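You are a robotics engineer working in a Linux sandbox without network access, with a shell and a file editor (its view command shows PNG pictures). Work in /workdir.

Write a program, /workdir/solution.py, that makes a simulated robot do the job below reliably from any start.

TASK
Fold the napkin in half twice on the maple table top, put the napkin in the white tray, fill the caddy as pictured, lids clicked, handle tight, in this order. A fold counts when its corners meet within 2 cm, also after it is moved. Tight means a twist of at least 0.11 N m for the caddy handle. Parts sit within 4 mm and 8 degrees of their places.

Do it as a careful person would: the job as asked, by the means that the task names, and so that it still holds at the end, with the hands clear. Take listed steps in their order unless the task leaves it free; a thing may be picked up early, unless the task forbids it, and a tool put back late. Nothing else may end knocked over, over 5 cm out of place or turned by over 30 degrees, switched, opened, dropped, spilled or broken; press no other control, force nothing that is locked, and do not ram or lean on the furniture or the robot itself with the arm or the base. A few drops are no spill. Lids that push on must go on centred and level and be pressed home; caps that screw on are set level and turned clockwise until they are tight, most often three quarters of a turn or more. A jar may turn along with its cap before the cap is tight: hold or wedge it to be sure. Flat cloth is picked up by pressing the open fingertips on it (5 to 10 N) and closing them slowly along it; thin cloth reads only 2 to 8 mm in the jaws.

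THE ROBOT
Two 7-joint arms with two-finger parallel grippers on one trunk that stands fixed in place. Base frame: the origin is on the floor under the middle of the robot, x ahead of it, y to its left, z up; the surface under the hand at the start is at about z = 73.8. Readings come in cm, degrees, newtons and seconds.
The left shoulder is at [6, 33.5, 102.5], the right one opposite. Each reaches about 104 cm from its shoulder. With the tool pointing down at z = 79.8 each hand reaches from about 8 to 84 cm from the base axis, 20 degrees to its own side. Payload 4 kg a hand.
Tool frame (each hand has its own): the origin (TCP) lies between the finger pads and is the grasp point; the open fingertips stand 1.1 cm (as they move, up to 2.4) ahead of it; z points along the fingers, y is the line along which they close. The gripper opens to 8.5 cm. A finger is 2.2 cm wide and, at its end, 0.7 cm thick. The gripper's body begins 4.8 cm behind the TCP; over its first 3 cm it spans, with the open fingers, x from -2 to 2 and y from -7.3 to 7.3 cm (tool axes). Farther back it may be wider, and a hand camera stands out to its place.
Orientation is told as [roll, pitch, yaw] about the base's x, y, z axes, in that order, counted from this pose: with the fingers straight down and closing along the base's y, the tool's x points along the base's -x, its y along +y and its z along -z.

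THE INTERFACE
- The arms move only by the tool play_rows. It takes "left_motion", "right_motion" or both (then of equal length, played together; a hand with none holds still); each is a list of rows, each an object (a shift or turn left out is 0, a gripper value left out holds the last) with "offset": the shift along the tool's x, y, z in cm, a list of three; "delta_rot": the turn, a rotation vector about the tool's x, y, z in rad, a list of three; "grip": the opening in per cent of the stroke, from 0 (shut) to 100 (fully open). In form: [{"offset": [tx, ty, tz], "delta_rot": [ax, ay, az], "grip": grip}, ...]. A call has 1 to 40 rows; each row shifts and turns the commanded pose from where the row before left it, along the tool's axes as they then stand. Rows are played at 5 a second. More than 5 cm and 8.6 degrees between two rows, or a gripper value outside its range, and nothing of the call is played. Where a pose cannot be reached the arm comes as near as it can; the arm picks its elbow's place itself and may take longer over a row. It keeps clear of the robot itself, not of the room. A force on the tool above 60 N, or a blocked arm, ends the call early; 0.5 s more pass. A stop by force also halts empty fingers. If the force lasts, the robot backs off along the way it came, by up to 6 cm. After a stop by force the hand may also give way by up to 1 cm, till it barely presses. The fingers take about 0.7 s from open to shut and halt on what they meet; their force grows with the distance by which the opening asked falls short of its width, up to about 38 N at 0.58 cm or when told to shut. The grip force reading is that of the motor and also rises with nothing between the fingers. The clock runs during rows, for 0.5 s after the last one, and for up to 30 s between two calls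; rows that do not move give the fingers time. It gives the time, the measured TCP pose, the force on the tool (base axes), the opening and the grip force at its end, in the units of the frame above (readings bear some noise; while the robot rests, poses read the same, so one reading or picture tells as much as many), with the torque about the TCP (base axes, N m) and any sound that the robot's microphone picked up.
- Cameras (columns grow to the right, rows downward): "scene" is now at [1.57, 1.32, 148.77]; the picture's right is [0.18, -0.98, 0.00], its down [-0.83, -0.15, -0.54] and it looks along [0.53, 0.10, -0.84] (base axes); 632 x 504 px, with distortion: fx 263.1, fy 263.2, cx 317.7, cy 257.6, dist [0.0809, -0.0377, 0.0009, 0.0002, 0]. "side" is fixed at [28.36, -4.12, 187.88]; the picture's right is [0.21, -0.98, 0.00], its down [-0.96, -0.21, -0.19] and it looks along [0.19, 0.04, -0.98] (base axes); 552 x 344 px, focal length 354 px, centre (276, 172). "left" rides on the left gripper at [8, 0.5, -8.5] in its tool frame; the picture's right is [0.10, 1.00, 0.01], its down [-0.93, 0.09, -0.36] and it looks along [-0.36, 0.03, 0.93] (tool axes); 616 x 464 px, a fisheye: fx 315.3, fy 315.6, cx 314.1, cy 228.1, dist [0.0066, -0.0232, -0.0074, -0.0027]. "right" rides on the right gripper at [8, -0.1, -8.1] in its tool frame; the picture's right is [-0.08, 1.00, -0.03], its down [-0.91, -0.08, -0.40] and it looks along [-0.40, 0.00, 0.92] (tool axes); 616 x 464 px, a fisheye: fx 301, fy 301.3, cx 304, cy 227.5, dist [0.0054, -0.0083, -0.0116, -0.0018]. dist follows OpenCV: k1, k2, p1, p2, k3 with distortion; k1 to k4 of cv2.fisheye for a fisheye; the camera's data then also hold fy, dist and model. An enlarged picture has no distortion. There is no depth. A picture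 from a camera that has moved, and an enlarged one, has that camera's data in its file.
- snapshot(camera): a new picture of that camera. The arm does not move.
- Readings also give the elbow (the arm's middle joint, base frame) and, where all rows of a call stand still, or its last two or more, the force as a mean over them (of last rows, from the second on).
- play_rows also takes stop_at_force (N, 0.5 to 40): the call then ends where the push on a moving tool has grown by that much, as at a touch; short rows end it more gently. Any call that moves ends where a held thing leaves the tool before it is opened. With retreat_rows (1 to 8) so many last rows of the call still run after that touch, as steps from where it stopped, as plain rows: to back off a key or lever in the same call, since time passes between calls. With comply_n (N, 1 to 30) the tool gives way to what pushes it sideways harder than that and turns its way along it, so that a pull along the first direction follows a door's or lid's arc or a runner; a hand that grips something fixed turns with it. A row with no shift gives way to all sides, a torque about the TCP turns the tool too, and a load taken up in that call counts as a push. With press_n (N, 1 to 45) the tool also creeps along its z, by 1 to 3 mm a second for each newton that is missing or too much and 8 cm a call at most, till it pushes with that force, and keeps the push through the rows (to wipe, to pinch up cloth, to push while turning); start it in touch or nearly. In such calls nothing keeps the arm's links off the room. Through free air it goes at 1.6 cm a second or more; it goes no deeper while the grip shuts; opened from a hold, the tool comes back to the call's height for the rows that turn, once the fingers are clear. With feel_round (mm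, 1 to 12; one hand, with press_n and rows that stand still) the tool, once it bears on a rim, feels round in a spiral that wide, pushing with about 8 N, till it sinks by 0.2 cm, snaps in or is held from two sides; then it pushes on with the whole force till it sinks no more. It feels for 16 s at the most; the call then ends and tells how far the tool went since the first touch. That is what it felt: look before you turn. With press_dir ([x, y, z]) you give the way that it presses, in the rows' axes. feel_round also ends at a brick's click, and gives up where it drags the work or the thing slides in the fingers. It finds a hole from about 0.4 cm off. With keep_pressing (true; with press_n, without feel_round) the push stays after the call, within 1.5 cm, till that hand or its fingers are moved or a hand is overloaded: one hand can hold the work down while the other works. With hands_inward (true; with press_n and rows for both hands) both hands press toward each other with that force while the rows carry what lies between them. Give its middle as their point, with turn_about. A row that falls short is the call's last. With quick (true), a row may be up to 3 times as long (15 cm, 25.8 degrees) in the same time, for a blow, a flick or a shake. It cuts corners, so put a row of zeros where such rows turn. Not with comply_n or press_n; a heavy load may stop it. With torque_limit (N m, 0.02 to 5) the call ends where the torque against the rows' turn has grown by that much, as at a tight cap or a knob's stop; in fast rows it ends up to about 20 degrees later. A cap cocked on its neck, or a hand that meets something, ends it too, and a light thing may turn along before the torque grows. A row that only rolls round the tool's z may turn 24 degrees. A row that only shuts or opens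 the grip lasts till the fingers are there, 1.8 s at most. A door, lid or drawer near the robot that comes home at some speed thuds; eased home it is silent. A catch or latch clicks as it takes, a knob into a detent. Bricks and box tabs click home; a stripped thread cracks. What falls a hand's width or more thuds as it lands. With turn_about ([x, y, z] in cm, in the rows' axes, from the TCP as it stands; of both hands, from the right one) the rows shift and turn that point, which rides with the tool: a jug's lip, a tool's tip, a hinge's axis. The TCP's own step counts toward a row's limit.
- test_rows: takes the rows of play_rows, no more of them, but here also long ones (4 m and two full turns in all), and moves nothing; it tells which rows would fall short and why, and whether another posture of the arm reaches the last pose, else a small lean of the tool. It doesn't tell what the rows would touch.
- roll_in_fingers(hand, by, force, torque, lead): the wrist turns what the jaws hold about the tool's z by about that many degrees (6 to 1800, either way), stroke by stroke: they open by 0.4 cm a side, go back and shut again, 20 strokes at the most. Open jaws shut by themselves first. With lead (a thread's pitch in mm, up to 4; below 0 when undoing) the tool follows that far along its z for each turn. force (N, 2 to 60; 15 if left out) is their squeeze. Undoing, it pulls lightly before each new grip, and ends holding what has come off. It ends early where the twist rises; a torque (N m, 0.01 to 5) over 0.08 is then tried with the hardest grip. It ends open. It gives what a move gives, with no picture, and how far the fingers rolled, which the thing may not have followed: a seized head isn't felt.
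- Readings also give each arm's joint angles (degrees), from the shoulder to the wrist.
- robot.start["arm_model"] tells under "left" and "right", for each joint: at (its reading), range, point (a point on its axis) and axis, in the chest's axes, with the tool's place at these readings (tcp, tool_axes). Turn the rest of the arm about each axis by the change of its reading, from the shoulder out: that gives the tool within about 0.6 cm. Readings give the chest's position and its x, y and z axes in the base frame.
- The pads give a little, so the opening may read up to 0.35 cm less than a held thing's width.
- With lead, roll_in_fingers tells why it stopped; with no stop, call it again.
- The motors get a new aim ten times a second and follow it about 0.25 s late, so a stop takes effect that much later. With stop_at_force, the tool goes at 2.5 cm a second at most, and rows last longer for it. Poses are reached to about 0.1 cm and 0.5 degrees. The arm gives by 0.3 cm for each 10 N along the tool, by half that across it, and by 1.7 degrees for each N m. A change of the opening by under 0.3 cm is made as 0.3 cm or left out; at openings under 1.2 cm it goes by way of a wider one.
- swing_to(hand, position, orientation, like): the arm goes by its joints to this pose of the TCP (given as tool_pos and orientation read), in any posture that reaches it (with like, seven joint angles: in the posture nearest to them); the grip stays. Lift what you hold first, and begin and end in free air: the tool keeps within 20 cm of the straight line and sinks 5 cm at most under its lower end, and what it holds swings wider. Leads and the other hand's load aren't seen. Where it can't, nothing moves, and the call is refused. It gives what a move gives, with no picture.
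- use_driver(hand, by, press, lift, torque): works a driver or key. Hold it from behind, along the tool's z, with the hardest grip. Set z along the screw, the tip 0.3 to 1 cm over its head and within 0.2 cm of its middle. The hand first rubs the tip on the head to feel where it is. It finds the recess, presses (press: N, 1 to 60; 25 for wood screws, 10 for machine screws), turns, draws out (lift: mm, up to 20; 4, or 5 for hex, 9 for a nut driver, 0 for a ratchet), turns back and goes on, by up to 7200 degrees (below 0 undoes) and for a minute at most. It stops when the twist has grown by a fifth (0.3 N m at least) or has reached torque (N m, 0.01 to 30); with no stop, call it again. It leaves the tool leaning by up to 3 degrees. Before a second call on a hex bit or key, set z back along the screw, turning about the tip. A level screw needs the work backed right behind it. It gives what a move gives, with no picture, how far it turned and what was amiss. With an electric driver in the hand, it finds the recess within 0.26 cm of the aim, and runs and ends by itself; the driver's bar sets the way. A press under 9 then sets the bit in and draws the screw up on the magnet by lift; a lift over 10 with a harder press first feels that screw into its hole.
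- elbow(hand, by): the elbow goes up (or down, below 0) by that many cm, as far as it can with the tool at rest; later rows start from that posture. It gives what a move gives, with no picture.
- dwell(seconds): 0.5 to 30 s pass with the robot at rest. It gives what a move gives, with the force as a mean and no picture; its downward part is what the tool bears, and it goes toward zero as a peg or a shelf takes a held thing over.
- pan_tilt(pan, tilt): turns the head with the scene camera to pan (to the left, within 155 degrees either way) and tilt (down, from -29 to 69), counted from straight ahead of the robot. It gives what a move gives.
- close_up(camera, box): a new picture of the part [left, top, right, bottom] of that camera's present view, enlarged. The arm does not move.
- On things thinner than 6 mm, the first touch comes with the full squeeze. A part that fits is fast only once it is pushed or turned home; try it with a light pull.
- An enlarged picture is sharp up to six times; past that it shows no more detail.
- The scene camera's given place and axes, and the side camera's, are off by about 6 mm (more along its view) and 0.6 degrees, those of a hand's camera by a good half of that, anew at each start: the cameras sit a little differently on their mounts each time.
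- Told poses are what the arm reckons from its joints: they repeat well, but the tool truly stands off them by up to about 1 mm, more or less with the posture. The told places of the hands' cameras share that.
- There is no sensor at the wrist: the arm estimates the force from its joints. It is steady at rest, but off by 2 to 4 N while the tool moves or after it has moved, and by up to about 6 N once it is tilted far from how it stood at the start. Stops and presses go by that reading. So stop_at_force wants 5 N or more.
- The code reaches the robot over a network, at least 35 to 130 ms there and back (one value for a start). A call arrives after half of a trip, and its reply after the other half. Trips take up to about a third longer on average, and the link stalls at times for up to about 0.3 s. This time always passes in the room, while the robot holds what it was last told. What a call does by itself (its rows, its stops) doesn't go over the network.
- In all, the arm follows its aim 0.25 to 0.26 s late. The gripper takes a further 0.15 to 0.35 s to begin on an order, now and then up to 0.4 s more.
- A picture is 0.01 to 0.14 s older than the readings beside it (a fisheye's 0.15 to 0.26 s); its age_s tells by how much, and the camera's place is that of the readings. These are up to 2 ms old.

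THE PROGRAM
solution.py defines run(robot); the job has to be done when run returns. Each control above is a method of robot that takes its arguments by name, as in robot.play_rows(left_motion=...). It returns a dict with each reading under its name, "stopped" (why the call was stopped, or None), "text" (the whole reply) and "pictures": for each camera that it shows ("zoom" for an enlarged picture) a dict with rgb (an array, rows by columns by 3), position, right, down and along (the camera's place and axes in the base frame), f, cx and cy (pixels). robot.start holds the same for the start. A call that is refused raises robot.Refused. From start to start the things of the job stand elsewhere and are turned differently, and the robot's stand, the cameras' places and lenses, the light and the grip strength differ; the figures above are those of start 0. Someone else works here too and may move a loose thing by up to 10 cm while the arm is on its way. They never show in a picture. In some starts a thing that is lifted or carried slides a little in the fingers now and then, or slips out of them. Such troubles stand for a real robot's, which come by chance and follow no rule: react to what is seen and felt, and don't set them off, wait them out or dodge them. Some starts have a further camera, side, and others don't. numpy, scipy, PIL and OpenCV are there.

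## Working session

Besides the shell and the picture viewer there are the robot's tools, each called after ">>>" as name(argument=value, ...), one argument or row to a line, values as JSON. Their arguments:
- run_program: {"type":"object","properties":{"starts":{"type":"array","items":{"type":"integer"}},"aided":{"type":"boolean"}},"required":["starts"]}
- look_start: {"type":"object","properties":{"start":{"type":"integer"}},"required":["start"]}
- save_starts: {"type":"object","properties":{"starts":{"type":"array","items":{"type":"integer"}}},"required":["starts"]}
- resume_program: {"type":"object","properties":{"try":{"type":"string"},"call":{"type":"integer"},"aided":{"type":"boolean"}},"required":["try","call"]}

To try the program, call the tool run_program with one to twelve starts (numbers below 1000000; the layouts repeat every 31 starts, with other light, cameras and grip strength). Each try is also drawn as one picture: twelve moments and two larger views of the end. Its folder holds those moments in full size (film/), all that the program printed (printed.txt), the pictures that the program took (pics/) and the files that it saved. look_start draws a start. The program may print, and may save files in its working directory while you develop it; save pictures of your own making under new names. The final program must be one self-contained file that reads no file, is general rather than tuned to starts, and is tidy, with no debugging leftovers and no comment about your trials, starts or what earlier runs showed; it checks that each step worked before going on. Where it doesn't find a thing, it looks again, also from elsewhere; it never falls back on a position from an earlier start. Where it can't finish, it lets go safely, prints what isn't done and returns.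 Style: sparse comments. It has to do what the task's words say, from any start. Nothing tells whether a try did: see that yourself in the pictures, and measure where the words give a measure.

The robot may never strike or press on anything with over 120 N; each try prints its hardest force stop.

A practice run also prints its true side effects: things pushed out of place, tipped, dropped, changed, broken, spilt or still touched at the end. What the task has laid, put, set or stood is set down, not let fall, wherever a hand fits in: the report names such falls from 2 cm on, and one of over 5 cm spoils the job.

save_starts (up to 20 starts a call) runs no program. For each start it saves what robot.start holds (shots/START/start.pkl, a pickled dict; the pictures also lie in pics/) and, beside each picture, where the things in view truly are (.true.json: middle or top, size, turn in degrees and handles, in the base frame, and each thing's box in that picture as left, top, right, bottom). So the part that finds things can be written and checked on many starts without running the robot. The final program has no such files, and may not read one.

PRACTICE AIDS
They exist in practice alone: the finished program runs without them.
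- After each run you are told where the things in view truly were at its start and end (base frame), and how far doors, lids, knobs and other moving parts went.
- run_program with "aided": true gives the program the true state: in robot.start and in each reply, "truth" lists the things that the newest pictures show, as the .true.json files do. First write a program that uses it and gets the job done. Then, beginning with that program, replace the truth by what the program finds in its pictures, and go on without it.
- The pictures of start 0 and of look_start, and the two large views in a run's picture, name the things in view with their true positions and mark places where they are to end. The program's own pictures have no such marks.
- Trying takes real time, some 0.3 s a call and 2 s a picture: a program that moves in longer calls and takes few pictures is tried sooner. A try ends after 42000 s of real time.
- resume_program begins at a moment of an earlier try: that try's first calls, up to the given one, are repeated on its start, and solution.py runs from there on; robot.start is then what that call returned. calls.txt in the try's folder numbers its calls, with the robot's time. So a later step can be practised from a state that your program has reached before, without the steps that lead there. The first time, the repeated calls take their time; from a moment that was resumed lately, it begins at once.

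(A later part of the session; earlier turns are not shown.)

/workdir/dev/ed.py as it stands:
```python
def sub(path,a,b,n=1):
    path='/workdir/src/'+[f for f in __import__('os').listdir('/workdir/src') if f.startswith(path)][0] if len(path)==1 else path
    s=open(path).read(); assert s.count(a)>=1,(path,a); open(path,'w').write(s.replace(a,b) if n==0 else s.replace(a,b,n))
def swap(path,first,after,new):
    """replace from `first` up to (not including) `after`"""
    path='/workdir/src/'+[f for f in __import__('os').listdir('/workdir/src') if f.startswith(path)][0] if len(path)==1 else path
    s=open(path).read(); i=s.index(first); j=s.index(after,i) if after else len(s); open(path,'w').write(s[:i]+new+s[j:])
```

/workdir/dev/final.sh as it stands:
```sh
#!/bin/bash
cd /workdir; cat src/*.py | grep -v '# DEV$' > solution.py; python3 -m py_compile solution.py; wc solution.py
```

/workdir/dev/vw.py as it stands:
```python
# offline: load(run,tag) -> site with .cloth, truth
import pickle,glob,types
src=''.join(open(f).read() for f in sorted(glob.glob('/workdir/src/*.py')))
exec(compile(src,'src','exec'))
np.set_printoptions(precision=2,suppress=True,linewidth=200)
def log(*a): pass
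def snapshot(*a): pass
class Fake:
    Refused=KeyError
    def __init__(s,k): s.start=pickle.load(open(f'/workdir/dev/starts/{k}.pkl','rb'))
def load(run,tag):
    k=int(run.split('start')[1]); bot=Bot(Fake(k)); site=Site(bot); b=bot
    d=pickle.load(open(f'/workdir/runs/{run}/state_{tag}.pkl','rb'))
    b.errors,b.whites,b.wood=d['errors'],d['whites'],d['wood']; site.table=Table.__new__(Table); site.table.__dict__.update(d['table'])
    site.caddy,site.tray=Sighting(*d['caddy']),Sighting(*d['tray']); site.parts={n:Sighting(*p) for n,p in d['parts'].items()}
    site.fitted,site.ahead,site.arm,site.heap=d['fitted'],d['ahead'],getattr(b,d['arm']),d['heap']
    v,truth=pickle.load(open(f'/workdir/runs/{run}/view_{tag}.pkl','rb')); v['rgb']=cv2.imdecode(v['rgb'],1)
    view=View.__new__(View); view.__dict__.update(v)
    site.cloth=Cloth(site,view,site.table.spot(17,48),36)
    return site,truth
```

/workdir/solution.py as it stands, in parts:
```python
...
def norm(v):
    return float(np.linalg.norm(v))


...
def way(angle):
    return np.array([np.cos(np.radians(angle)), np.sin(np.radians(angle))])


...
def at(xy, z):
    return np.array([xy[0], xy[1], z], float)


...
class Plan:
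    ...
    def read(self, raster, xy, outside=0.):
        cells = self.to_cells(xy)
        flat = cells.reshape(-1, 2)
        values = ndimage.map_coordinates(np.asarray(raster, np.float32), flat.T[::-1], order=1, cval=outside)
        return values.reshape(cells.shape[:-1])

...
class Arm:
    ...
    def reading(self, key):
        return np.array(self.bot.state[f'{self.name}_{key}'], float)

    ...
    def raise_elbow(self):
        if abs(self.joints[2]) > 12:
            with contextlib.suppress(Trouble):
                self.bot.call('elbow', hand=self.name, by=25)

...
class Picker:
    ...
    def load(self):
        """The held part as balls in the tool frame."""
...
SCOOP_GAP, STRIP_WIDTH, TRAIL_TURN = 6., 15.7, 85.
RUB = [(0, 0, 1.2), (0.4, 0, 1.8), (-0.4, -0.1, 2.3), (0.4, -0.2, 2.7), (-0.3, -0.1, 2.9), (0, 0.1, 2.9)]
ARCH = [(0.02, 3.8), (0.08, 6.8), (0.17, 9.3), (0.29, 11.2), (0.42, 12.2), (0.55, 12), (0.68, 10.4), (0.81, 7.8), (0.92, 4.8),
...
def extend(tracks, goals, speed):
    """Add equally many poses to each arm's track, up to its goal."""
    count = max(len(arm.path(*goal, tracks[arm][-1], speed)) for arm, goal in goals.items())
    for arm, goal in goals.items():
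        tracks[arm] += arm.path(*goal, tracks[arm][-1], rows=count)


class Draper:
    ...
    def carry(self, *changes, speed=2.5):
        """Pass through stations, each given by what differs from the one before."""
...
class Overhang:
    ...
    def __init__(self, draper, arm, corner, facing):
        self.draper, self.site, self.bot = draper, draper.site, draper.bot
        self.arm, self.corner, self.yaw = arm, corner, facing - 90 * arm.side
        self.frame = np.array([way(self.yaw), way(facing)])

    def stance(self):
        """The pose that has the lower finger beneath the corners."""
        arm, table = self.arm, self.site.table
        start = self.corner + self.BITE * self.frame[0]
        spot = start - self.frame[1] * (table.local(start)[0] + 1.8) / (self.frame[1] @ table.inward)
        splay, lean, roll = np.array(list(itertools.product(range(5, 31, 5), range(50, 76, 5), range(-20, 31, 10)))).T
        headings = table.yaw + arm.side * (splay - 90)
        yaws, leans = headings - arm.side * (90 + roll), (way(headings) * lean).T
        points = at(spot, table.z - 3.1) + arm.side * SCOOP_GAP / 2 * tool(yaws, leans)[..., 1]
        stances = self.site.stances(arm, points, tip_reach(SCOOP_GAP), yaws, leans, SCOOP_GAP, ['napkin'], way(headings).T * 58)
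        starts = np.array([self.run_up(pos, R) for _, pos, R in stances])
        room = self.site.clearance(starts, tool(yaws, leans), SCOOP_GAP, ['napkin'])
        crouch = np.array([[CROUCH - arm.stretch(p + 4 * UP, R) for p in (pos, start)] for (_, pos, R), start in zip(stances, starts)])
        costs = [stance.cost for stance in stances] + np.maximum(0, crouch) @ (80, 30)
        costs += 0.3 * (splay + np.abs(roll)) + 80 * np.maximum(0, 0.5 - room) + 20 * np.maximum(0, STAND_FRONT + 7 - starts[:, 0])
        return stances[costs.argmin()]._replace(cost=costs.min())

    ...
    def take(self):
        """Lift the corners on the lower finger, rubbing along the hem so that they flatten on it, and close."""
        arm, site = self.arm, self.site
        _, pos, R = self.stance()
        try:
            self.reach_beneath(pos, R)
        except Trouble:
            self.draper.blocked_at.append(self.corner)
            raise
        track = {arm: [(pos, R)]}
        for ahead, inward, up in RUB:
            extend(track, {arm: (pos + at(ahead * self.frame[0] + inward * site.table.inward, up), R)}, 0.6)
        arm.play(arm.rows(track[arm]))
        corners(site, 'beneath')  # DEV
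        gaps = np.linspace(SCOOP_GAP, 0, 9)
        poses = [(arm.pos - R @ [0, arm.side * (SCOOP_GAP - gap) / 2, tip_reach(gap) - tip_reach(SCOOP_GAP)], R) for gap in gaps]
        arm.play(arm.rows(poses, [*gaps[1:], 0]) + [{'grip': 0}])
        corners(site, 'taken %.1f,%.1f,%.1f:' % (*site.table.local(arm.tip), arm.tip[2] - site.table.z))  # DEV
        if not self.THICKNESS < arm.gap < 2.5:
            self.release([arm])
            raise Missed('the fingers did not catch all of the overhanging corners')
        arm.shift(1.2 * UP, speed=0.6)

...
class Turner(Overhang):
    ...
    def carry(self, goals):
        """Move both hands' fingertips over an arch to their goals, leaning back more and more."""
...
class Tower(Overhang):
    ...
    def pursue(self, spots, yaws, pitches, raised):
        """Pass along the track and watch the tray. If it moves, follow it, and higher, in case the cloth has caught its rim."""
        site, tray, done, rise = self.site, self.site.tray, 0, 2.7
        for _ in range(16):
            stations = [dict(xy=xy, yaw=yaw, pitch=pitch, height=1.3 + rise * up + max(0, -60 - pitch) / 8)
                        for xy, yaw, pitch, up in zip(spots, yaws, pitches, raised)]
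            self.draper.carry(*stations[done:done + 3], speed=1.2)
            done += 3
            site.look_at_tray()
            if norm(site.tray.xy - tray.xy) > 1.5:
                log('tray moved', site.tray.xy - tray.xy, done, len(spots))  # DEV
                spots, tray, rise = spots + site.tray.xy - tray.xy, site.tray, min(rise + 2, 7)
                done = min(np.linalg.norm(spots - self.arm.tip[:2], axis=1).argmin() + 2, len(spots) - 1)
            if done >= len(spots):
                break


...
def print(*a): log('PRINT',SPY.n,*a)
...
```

```bash
cd /workdir && grep -n "track\|PRINT\|tray moved\|carried" runs/157_start247/log.txt | cut -c1-160; n=$(grep -n "^track" runs/157_start247/log.txt | head -1 | cut -d: -f1); sed -n "$((n-12)),$((n+26))p" runs/157_start247/log.txt | cut -c1-260
```

```text
309:PRINT 247 the hand met something on its way beneath the corners; looking again
323:PRINT 257 the hand met something on its way beneath the corners; looking again
337:PRINT 267 the hand met something on its way beneath the corners; looking again
363:PRINT 285 the hand met something on its way beneath the corners; looking again
394:track 101 0 [[-2.0, 45.0], [15.0, 59.0], [29.0, 82.0]] [-101.  -94.]
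402:carried [('left', 5.3, 25)]
406:PRINT 316 the arms cannot carry the napkin that way; looking again
452:carried [('left', 0.1, 0), ('right', 1.7, 1)]
490:PRINT 382 the napkin slipped out of the fingers; looking again
662:carried [('left', 0.7, 0), ('right', 1.6, 0)]
779:PRINT 611 the fingers did not catch all of the overhanging corners; looking again
798:track 101 0 [[-2.0, 44.0], [15.0, 59.0], [29.0, 82.0]] [-102.  -95.]
975:PRINT 794 the yellow shaker slid in the fingers; trying again
place Tower left 47 520
  #298 play_rows  r3.7 t602.9 L [20.19, 47.99, 92.82] [47.8, -6.2, -126.4] F[0.4, 0.9, 0.4] g5.97 j[-97, 22, -2, 130, -32, 70, 62] 
  #299 play_rows  r1.7 t605.5 L [27.86, 31.8, 77.95] [74.9, 9.7, -134.2] F[1.8, 1.2, 1.0] g5.97 j[-110, 87, -18, 143, -58, 27, 129] 
  #300 play_rows {'stop_at_force': 10} r1.6 t607.8 L [27.77, 31.82, 74.19] [74.9, 9.7, -134.7] F[1.0, 0.6, 0.2] g5.97 j[-109, 92, -16, 138, -56, 27, 129] 
  #301 play_rows {'stop_at_force': 10} r2.5 t611.2 L [32.31, 27.8, 73.28] [74.9, 9.7, -134.3] F[1.5, 2.4, 0.2] g5.97 j[-120, 111, -33, 141, -69, -3, 138] 
  #302 play_rows  r7.4 t614.3 L [32.41, 27.83, 76.24] [74.4, 9.4, -134.3] F[1.9, 0.3, 1.0] g5.97 j[-137, 126, -51, 145, -84, -37, 145] 
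  #303 snapshot {'camera': 'scene'} r0.8 t  
  beneath -3.3,46.2,1.1 -2.8,46.1,0.6 -2.6,46.1,0.8 -3.3,46.8,1.1 g 5.97 4.48 call 303
  #304 play_rows  r10.6 t617.0 L [31.84, 28.98, 73.68] [75.6, 9.8, -134.2] F[0.2, -0.2, 4.3] g0.32 j[-134, 119, -42, 140, -98, -24, 164] 
  #305 snapshot {'camera': 'scene'} r0.8 t  
  taken -1.7,44.4,-0.0: -2.8,46.7,0.5 -2.6,46.4,0.3 -2.4,46.4,0.4 -2.9,47.1,0.6 g 0.32 4.48 call 305
  #306 play_rows  r6.2 t618.2 L [31.74, 29.09, 74.55] [75.0, 9.4, -134.2] F[-1.6, -2.9, -0.5] g0.27 j[-133, 117, -43, 141, -95, -23, 160] 
track 101 0 [[-2.0, 45.0], [15.0, 59.0], [29.0, 82.0]] [-101.  -94.]
  #307 play_rows  r10.4 t620.3 L [30.14, 32.33, 76.2] [64.8, 9.4, -150.5] F[2.0, -0.4, 0.9] g0.27 j[-119, 107, -64, 138, -113, -37, 162] 
  #308 close_up {'camera': 'scene', 'box': [96, 137, 301, 301]} r0.8 t  
  #309 play_rows  r8.4 t622.4 L [28.98, 37.66, 75.62] [59.7, 8.2, -172.8] F[0.6, 0.2, 1.6] g0.27 j[-108, 108, -80, 120, -127, -69, 175] 
  #310 close_up {'camera': 'scene', 'box': [96, 137, 301, 301]} r0.8 t  
  #311 play_rows  r9.4 t624.7 L [29.69, 42.53, 75.55] [59.7, 8.5, 168.5] F[0.3, 0.0, 0.4] g0.27 j[-92, 124, -106, 102, -122, -106, 176] stopped in row 6 (left hand): the arm was blocked; the commanded pose is now the measured one
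  #312 close_up {'camera': 'scene', 'box': [96, 137, 301, 301]} r0.7 t  
  #313 play_rows  r5.7 t626.0 L [29.72, 43.42, 75.71] [58.9, 8.5, 167.8] F[0.6, -0.9, 1.1] g0.27 j[-91, 124, -108, 101, -121, -108, 176] stopped in row 2 (left hand): the arm was blocked; the commanded pose is now the measured one
carried [('left', 5.3, 25)]
  #314 play_rows  r4.6 t627.1 L [29.7, 43.41, 75.73] [58.9, 8.4, 167.8] F[0.0, -0.9, 2.5] g1.57 j[-91, 124, -108, 101, -121, -108, 176] 
  #315 play_rows  r5.6 t628.9 L [30.08, 46.81, 77.77] [59.0, 8.2, 167.8] F[0.4, -0.2, 1.3] g4.56 j[-89, 123, -115, 95, -122, -115, 175] 
  #316 play_rows  r0.8 t629.9 L [30.15, 46.77, 83.77] [58.8, 8.5, 167.7] F[0.4, 0.4, 1.0] g4.56 j[-90, 113, -112, 97, -132, -109, 174] 
PRINT 316 the arms cannot carry the napkin that way; looking again
  #317 play_rows  r2.8 t634.1 L [6.87, 68.02, 107.02] [0.0, 0.0, -91.1] F[0.3, 0.7, -0.1] g4.56 j[-142, 46, -108, 94, -136, -100, 127] 
  #318 play_rows  r0.5 t634.8 L [6.86, 68.04, 107.03] [-0.1, 0.0, -91.2] F[0.5, 0.6, -0.3] g4.56 j[-142, 46, -108, 94, -136, -100, 127] 
  #319 swing_to REFUSED it found no way there; nothing moved
  #320 swing_to  r2.1 t638.0 L [11.2, 97.72, 111.83] [26.5, 40.7, -52.8] F[-1.1, 0.7, -1.0] g4.56 j[-128, 38, -79, 90, -103, -52, 94] 
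  #321 swing_to  r2.1 t641.3 L [23.74, 106.46, 123.1] [64.0, 54.6, -44.7] F[0.4, 1.0, -2.3] g4.56 j[-114, 32, -52, 85, -69, -6, 60] 
  #322 swing_to  r2.1 t644.3 L [29.32, 96.17, 114.38] [36.4, 41.1, -91.4] F[0.9, 2.0, -1.8] g4.56 j[-100, 26, -25, 80, -35, 39, 28] 
  #323 swing_to  r1.8 t647.1 L [6.86, 67.97, 107.09] [0.1, -0.1, -91.6] F[0.3, 0.6, -0.7] g4.56 j[-94, 6, -6, 96, 0, 79, 0] 
  #324 close_up {'camera': 'scene', 'box': [96, 137, 301, 301]} r0.5 t  
  #325 close_up {'camera': 'scene', 'box': [167, 145, 416, 344]} r0.6 t  
  #326 close_up {'camera': 'scene', 'box': [207, 200, 347, 312]} r0.5 t  
NAP 23 call 326 0.27 5.4,59.8,0.3 5.4,59.7,-0.0 5.5,59.5,0.1 5.8,60.3,0.1 near [0.3 0.2 0.2 0.6] spread 0.9
packet [[5.9, 60.7], [-2.8, 46.6]] [ 16.51  16.28 265.05   0.81]
place Tower left 47 520
slide left 5
```

```bash
cd /workdir && cat > /tmp/e.py <<'EOF'
exec(open('dev/ed.py').read())
sub('i', "RUB = [(0, 0, 1.2), (0.4, 0, 1.8), (-0.4, -0.1, 2.3), (0.4, -0.2, 2.7), (-0.3, -0.1, 2.9), (0, 0.1, 2.9)]",
         "RUB = [(0, 0, 1.9), (0.4, 0, 1.3), (-0.4, -0.1, 0.8), (0.4, -0.2, 0.4), (-0.3, -0.1, 0.2), (0, 0.1, 0.2)]")
sub('i', '''        self.frame = np.array([way(self.yaw), way(facing)])

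    def stance(self):''', '''        self.frame = np.array([way(self.yaw), way(facing)])

    def dip(self):
        """How far under the table top the lower finger passes; less far where it has been blocked."""
        blocks = sum(norm(self.corner - xy) < 4 for xy in self.draper.blocked_at)
        return max(1.9, 3.1 - 0.75 * blocks)

    def stance(self):''')
sub('i', "at(spot, table.z - 3.1)", "at(spot, table.z - self.dip())")
sub('i', '''        for ahead, inward, up in RUB:
            extend(track, {arm: (pos + at(ahead * self.frame[0] + inward * site.table.inward, up), R)}, 0.6)''',
'''        for ahead, inward, dip in RUB:
            step = at(ahead * self.frame[0] + inward * site.table.inward, self.dip() - dip)
            extend(track, {arm: (pos + step, R)}, 0.6)''')
sub('i', '''            self.draper.carry(*stations[done:done + 3], speed=1.2)''', '''            if self.arm.reading('elbow')[2] < self.arm.shoulder[2]:
                self.arm.raise_elbow()
            self.draper.carry(*stations[done:done + 3], speed=1.2)''')
EOF
python3 /tmp/e.py && dev/final.sh && awk 'length>120' solution.py | wc -l && awk 'length>130 {print FILENAME": "FNR": "length}' src/*.py | head -40; grep -c '' solution.py; cat dev/h6.py | head -40; python3 - <<'EOF'
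import pickle,glob
f=sorted(glob.glob('/workdir/shots/*/start.pkl'))[0]
s=pickle.load(open(f,'rb')); print([k for k in s.keys()])
EOF
```

```text
  2907  17449 151566 solution.py
62
src/d_find.py: 174: 152
src/e_site.py: 127: 141
src/f_parts.py: 157: 171
src/g_caddy.py: 171: 137
src/i_napkin.py: 119: 152
src/i_napkin.py: 203: 225
src/i_napkin.py: 204: 132
src/i_napkin.py: 305: 131
src/i_napkin.py: 346: 135
src/i_napkin.py: 348: 131
src/i_napkin.py: 423: 134
src/i_napkin.py: 464: 131
src/i_napkin.py: 525: 132
src/i_napkin.py: 532: 132
src/i_napkin.py: 543: 133
src/i_napkin.py: 577: 153
src/i_napkin.py: 643: 133
src/i_napkin.py: 881: 133
src/i_napkin.py: 882: 154
src/i_napkin.py: 889: 134
src/i_napkin.py: 893: 152
2907
import sys
exec(open('dev/vw.py').read().replace('/workdir/src/','/workdir/'+sys.argv[1]+'/'))
import os
seen=set()
for run in sorted(os.listdir('runs'),reverse=True):
    if not re.match(r'1[45]\d_start',run): continue
    k=int(run.split('start')[1])
    if k%31 in seen or not os.path.exists(f'runs/{run}/view_0.pkl'): continue
    seen.add(k%31)
    site,truth=load(run,0); tb=site.table
    F=Folder.__new__(Folder); F.site=site; cleared=copy.copy(site); cleared.parts={}
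    out=[]
    for kind in (Turner,Tower):
        p=F.place_for(kind,Draper(cleared),lambda place: 12*len(F.strays(place.claims())))
        c,pos,R=p.stance(); u=p.run_up(pos,R); B=u+hand_balls(6)[:,:3]@R.T; low=B[:,2]-hand_balls(6)[:,3]<tb.z
        out.append('%s t%.0f c%.0f x%.1f low%.1f'%(p.arm.name,tb.local(p.corner)[1],c,u[0],(B[low,0]-hand_balls(6)[low,3]).min()))
    print(k%31,*out,sep=' | ',flush=True)
['stopped', 'text', 'time_s', 'left_tool_pos', 'left_orientation', 'left_force', 'left_ft_torque', 'left_finger_gap', 'left_gripper_force', 'left_joint angles', 'left_elbow', 'right_tool_pos', 'right_orientation', 'right_force', 'right_ft_torque', 'right_finger_gap', 'right_gripper_force', 'right_joint angles', 'right_elbow', 'chest position', 'chest axes', 'head pan, tilt', 'pictures', 'arm_model']
```

```bash
cd /workdir && cat src/a_geom.py src/c_sight.py
```

```text
"""Fold the napkin twice, lay it in the tray, then assemble the sprinkle caddy."""
import collections
import contextlib
import copy
import functools
import itertools
import re

import cv2
import numpy as np
from scipy import ndimage, optimize
from scipy.spatial.distance import pdist
from scipy.spatial.transform import Rotation

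UP = np.array([0., 0., 1.])
TOOL_DOWN = np.diag([-1., 1., -1.])


class Trouble(Exception):
    """A step did not work out."""


def norm(v):
    return float(np.linalg.norm(v))


def unit(v):
    return np.asarray(v, float) / max(norm(v), 1e-9)


def wrap(angle, period=360.):
    return (angle + period / 2) % period - period / 2


def heading(v):
    return float(np.degrees(np.arctan2(v[1], v[0])))


def way(angle):
    return np.array([np.cos(np.radians(angle)), np.sin(np.radians(angle))])


def spun(offset, yaw):
    return offset[0] * way(yaw) + offset[1] * way(yaw + 90)


def perp(v):
    return np.array([-v[1], v[0]])


def at(xy, z):
    return np.array([xy[0], xy[1], z], float)


def turn(axis, angle):
    return Rotation.from_rotvec(unit(axis) * np.radians(angle)).as_matrix()


def rotvec(R):
    return Rotation.from_matrix(R).as_rotvec()


def angle_between(Ra, Rb):
    return float(np.degrees(norm(rotvec(Ra.T @ Rb))))


def leaning(lean):
    return Rotation.from_rotvec(np.radians(lean) @ [[0, -1, 0], [1, 0, 0]])


def tool(yaw, lean=(0., 0.)):
    """Tool axes: turned by yaw, then the fingers swung from straight down toward lean (degrees)."""
    return (leaning(lean) * Rotation.from_rotvec(np.multiply.outer(np.radians(yaw), UP))).as_matrix() @ TOOL_DOWN


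def yaw_and_lean(R):
    aside = np.linalg.norm(R[..., :2, 2], axis=-1, keepdims=True) + 1e-12
    lean = R[..., :2, 2] / aside * np.degrees(np.arctan2(aside, -R[..., 2:, 2]))
    x, y, _ = leaning(-lean).apply(-R[..., 0]).T
    return np.degrees(np.arctan2(y, x)), lean


def tip_reach(gap):
    """How far the fingertips stand ahead of the TCP at this opening."""
    return float(np.interp(gap, [0, 2.1, 3.2, 4.2, 5.3, 6.4, 8.5], [2.35, 2.34, 2.28, 2.18, 1.98, 1.71, 1.05]))


class View:
    """A picture with its camera model."""

    def __init__(self, picture):
        self.rgb = np.ascontiguousarray(picture['rgb'])
        self.eye = np.array(picture['position'], float)
        u, _, vt = np.linalg.svd(np.array([picture['right'], picture['down'], picture['along']], float))
        self.axes = u @ vt
        self.focal = np.array([picture['f'], picture.get('fy', picture['f'])], float)
        self.centre = np.array([picture['cx'], picture['cy']], float) - 0.5
        self.model = picture.get('model')
        self.dist = picture.get('dist')
        self.size = np.array(self.rgb.shape[1::-1])
        self.white = self.wood = 0j

    def remounted(self, error, frame):
        """The same picture from a camera shifted (cm) and turned (degrees) along the rows of frame."""
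        view = copy.copy(self)
        view.eye = self.eye + error[:3] @ frame
        view.axes = self.axes @ Rotation.from_rotvec(np.radians(error[3:]) @ frame).as_matrix().T
        return view

    def _bend(self, theta):
        return theta * (1 + sum(k * theta ** (2 * i + 2) for i, k in enumerate(self.dist)))

    def project(self, points):
        c = (np.asarray(points, float) - self.eye) @ self.axes.T
        if self.model == 'fisheye':
            r = np.maximum(np.hypot(c[..., 0], c[..., 1]), 1e-9)
            theta = np.arctan2(r, c[..., 2])
            xy = c[..., :2] * (np.where(theta < 1.05, self._bend(theta), 9.) / r)[..., None]
        else:
            xy = c[..., :2] / np.maximum(c[..., 2:], 1e-3)
            if self.dist is not None:
                k1, k2, p1, p2, k3 = self.dist
                x, y = xy[..., 0], xy[..., 1]
                r2 = np.minimum(x * x + y * y, 2.4)
                gain = 1 + k1 * r2 + k2 * r2 ** 2 + k3 * r2 ** 3
                xy = np.stack([x * gain + 2 * p1 * x * y + p2 * (r2 + 2 * x * x),
                               y * gain + p1 * (r2 + 2 * y * y) + 2 * p2 * x * y], -1)
        return xy * self.focal + self.centre

    def rays(self, pixels):
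        xy = (np.asarray(pixels, float) - self.centre) / self.focal
        if self.model == 'fisheye':
            r = np.maximum(np.linalg.norm(xy, axis=-1, keepdims=True), 1e-9)
            table = np.linspace(0, 1.15, 300)
            xy = xy / r * np.tan(np.interp(r, self._bend(table), table))
        elif self.dist is not None:
            xy = cv2.undistortPoints(xy.reshape(-1, 1, 2), np.eye(3), np.array(self.dist, float)).reshape(xy.shape)
        d = np.concatenate([xy, np.ones_like(xy[..., :1])], -1) @ self.axes
        return d / np.linalg.norm(d, axis=-1, keepdims=True)

    def on_plane(self, pixels, z):
        d = self.rays(pixels)
        return self.eye[:2] + d[..., :2] * (z - self.eye[2]) / np.minimum(d[..., 2:], -1e-3)

    def sees(self, points, margin=0):
        px = self.project(points)
        return np.all((px >= margin) & (px <= self.size - 1 - margin), axis=-1)

    def sample(self, points):
        """The picture's values at an array of points; zero outside the picture."""
        px = np.clip(self.project(points), -9, 9999).astype(np.float32)
        flat = px.ndim == 2
        px = px[None] if flat else px
        values = cv2.remap(self.rgb, px[..., 0], px[..., 1], cv2.INTER_LINEAR)
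        return values[0] if flat else values


class Plan:
    """A square raster of the table seen from above: columns run along x, rows along y."""

    def __init__(self, middle, half, cell):
        self.cell = cell
        self.n = int(round(2 * half / cell)) + 1
        self.origin = np.asarray(middle, float)[:2] - half
        steps = np.arange(self.n) * cell
        self.xy = np.stack(np.meshgrid(steps, steps), -1) + self.origin

    def points(self, z):
        return np.dstack([self.xy, np.broadcast_to(z, self.xy.shape[:2])])

    def to_xy(self, cells):
        return np.asarray(cells, float) * self.cell + self.origin

    def to_cells(self, xy):
        return (np.asarray(xy, float)[..., :2] - self.origin) / self.cell

    def read(self, raster, xy, outside=0.):
        cells = self.to_cells(xy)
        flat = cells.reshape(-1, 2)
        values = ndimage.map_coordinates(np.asarray(raster, np.float32), flat.T[::-1], order=1, cval=outside)
        return values.reshape(cells.shape[:-1])

    def disc(self, radius):
        k = 2 * max(1, int(round(radius / self.cell))) + 1
        return cv2.getStructuringElement(cv2.MORPH_ELLIPSE, (k, k))


HUES = {'yellow': 80, 'purple': -60, 'blue': -153, 'pink': -18}


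def tint(rgb):
    """Colour without brightness, as a complex number whose angle is the hue."""
    logs = np.log(np.asarray(rgb, np.float32) + 8)
    return logs[..., 0] - logs[..., 1] + 1j * (logs[..., 1] - logs[..., 2])


def hue_gap(shade, colour):
    return np.abs(wrap(np.degrees(np.angle(shade)) - HUES[colour]))


def is_warm(shade):
    return (np.abs(shade) > 0.16) & (np.abs(np.degrees(np.angle(shade)) - 50) < 38)


def white_of(rgb):
    pixels = rgb[::4, ::4].reshape(-1, 3)
    pixels = pixels[(pixels.max(1) < 250) & (pixels.max(1) > 0)]
    pale = pixels.min(1)
    return tint(np.median(pixels[pale >= np.percentile(pale, 92)], axis=0))


def stitch(whole, tiles):
    """One large sharp picture from enlarged parts of the same view."""
    def matrix(view):
        return np.array([[view.focal[0], 0, view.centre[0]], [0, view.focal[1], view.centre[1]], [0, 0, 1]]) @ view.axes

    wide = copy.copy(whole)
    wide.model = wide.dist = None
    wide.focal, wide.centre, wide.size = whole.focal * 4, whole.centre * 4, whole.size * 4
    wide.rgb = np.zeros((wide.size[1], wide.size[0], 3), np.uint8)
    grid = np.stack(np.meshgrid(*[np.linspace(0.03, 0.97, 40)] * 2), -1)
    for tile in tiles:
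        points = tile.eye + 100 * tile.rays(grid * tile.size)
        wanted, given = whole.sample(points).mean(-1), tile.sample(points).mean(-1) + 0.5
        gain = 0.9 * np.median((wanted / given)[given >= np.median(given)])
        cv2.warpPerspective(cv2.convertScaleAbs(tile.rgb, alpha=gain), matrix(wide) @ np.linalg.inv(matrix(tile)),
                            tuple(wide.size.tolist()), dst=wide.rgb, borderMode=cv2.BORDER_TRANSPARENT)
    return wide


class Outline:
    """Edge points of a level figure with their outward normals, both as complex numbers."""

    def __init__(self, points, normals):
        self.points, self.normals = points, normals

    def __add__(self, other):
        return Outline(np.r_[self.points, other.points], np.r_[self.normals, other.normals])

    def placed(self, xy=(0., 0.), yaw=0., grow=0.):
        spin = np.exp(1j * np.radians(yaw))
        return Outline((self.points + grow * self.normals) * spin + complex(*xy[:2]), self.normals * spin)

    @staticmethod
    def circle(radius, count=48):
        normals = np.exp(2j * np.pi * np.arange(count) / count)
        return Outline(radius * normals, normals)

    @staticmethod
    def square(half, corner, count=24):
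        side = half + 1j * np.linspace(corner - half, half - corner, count)
        return Outline(np.outer(1j ** np.arange(4), side).ravel(), np.repeat(1j ** np.arange(4), count))

    @staticmethod
    def turned_body(profile, middle, axis, eye, z, count=72, cell=0.02):
        """The shadow that a body of revolution casts from the eye on the level z, about its middle."""
        across = unit(np.cross(axis, middle - eye + 1e-3))
        rim = Outline.circle(1., 32).points
        rim = np.outer(rim.real, across) + np.outer(rim.imag, np.cross(axis, across))
        rings = np.array([middle + s * axis + r * rim for s, r in profile]) - eye
        rings = eye[:2] + rings[..., :2] * (z - eye[2]) / rings[..., 2:] - middle[:2]
        origin = rings.min((0, 1)) - 0.2
        cells = np.round((rings - origin) / cell).astype(np.int32)
        mask = np.zeros(cells.max((0, 1))[::-1] + 5, np.uint8)
        for pair in zip(cells, cells[1:]):
            cv2.fillConvexPoly(mask, cv2.convexHull(np.vstack(pair)), 1)
        line = cv2.findContours(mask, cv2.RETR_EXTERNAL, cv2.CHAIN_APPROX_NONE)[0][0][:, 0] * cell + origin
        line = ndimage.gaussian_filter1d(line, 2, axis=0, mode='wrap') @ [1, 1j]
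        normals = 1j * (np.roll(line, -2) - np.roll(line, 2))
        keep = np.linspace(0, len(line), count, endpoint=False).astype(int)
        return Outline(line[keep], normals[keep] / np.abs(normals[keep]))


def lifted(points, z):
    return np.stack([points.real, points.imag, np.full(points.shape, z)], -1)


def snap(view, outline, xy, yaw, z, reach=0.4, turns=True):
    """Fit an outline on the level z to the picture's edges: place, yaw and the share of points on an edge."""
    pose = np.array([xy[0], xy[1], yaw, 0.])
    step = np.clip(0.4 * norm(at(xy, z) - view.eye) / view.focal[0], 0.015, 0.1)
    for span in (reach, reach, reach / 2, reach / 3, reach / 3):
        shape = outline.placed(pose[:2], pose[2], pose[3])
        n = int(max(span / step, 4))
        offsets = np.arange(-n - 6, n + 7) * step
        strips = [view.sample(lifted(shape.points[:, None] + shape.normals[:, None] * (offsets + 2j * step * k), z))
                  for k in (-1, 0, 1)]
        slope = np.linalg.norm(ndimage.gaussian_filter1d(np.mean(strips, 0), 1.7, axis=1, order=1), axis=2)
        slope = slope[:, 5:-5]
        before, here, after = slope[:, :-2], slope[:, 1:-1], slope[:, 2:]
        offsets = offsets[6:-6]
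        worth = np.sqrt(here) * ((here >= before) & (here >= after)) * (1 - 0.4 * np.abs(offsets) / offsets[-1])
        pick = np.arange(len(here)), worth.argmax(1)
        bend = np.minimum(before[pick] - 2 * here[pick] + after[pick], -1e-6)
        miss = offsets[pick[1]] + step * np.clip((before[pick] - after[pick]) / (2 * bend), -1, 1)
        clear = np.clip(worth[pick] ** 2 / 1.5 - 0.5, 0, 1)
        lever = np.radians(1) * (np.conj(shape.points - complex(*pose[:2])) * shape.normals).imag * turns
        effect = np.c_[shape.normals.real, shape.normals.imag, lever, np.ones(len(miss))]
        change = np.zeros(4)
        for _ in range(4):
            weight = clear / (1 + ((miss - effect @ change) / max(span / 3, step)) ** 2)
            stiff = np.array([0.01, 0.01, 1e-5, 0.1 * len(miss)])
            change = np.linalg.solve((effect.T * weight) @ effect + np.diag(stiff),
                                     (effect.T * weight) @ miss - stiff * [0, 0, 0, pose[3]])
        pose += change
    return pose[:2], pose[2], float(np.mean(clear / (1 + ((miss - effect @ change) / max(0.05, 1.6 * step)) ** 4)))


class Photo(Plan):
    """A picture laid out on a level plane."""

    def __init__(self, view, middle, half, z, cell=0.08, floor=0.3):
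        super().__init__(middle, half, cell)
        self.rgb = view.sample(self.points(z))
        soft = cv2.GaussianBlur(self.rgb.astype(np.float32), (0, 0), 0.9)
        self.tint = tint(soft) - view.white
        logs = np.log(soft + 25)
        gx, gy = (cv2.Scharr(logs, cv2.CV_32F, *order) / (32 * cell) for order in ((1, 0), (0, 1)))
        power = (gx * gx + gy * gy).sum(2)
        self.busy = power / (power + floor ** 2)
        self.edges = ((gx + 1j * gy) ** 2).sum(2) / (power + floor ** 2)

    def match(self, outline):
        """How well the outline, centred on each cell, runs along edges: 1 at best."""
        return sum(self.gather(part(self.edges), outline.points, part(outline.normals ** 2))
                   for part in (np.real, np.imag))

    def gather(self, raster, offsets, weights=1.):
        """The raster's weighted mean at these offsets from each cell."""
        cells = np.round(np.ravel(offsets) / self.cell)
        n = int(max(np.abs(cells.real).max(), np.abs(cells.imag).max()))
        kernel = np.zeros((2 * n + 1, 2 * n + 1), np.float32)
        np.add.at(kernel, (cells.imag.astype(int) + n, cells.real.astype(int) + n), weights / len(cells))
        return cv2.filter2D(raster.astype(np.float32), -1, kernel, borderType=cv2.BORDER_CONSTANT)

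    def mean(self, raster, radius):
        kernel = self.disc(radius).astype(np.float32)
        return cv2.filter2D(raster.astype(np.float32), -1, kernel / kernel.sum())

    def peaks(self, score, least, count, apart=2.):
        score, found = score.astype(np.float32), []
        while len(found) < count:
            _, best, _, cell = cv2.minMaxLoc(score)
            if best < least:
                break
            found.append((self.to_xy(cell), cell[::-1], best))
            cv2.circle(score, cell, int(apart / self.cell), -9, -1)
        return found
```

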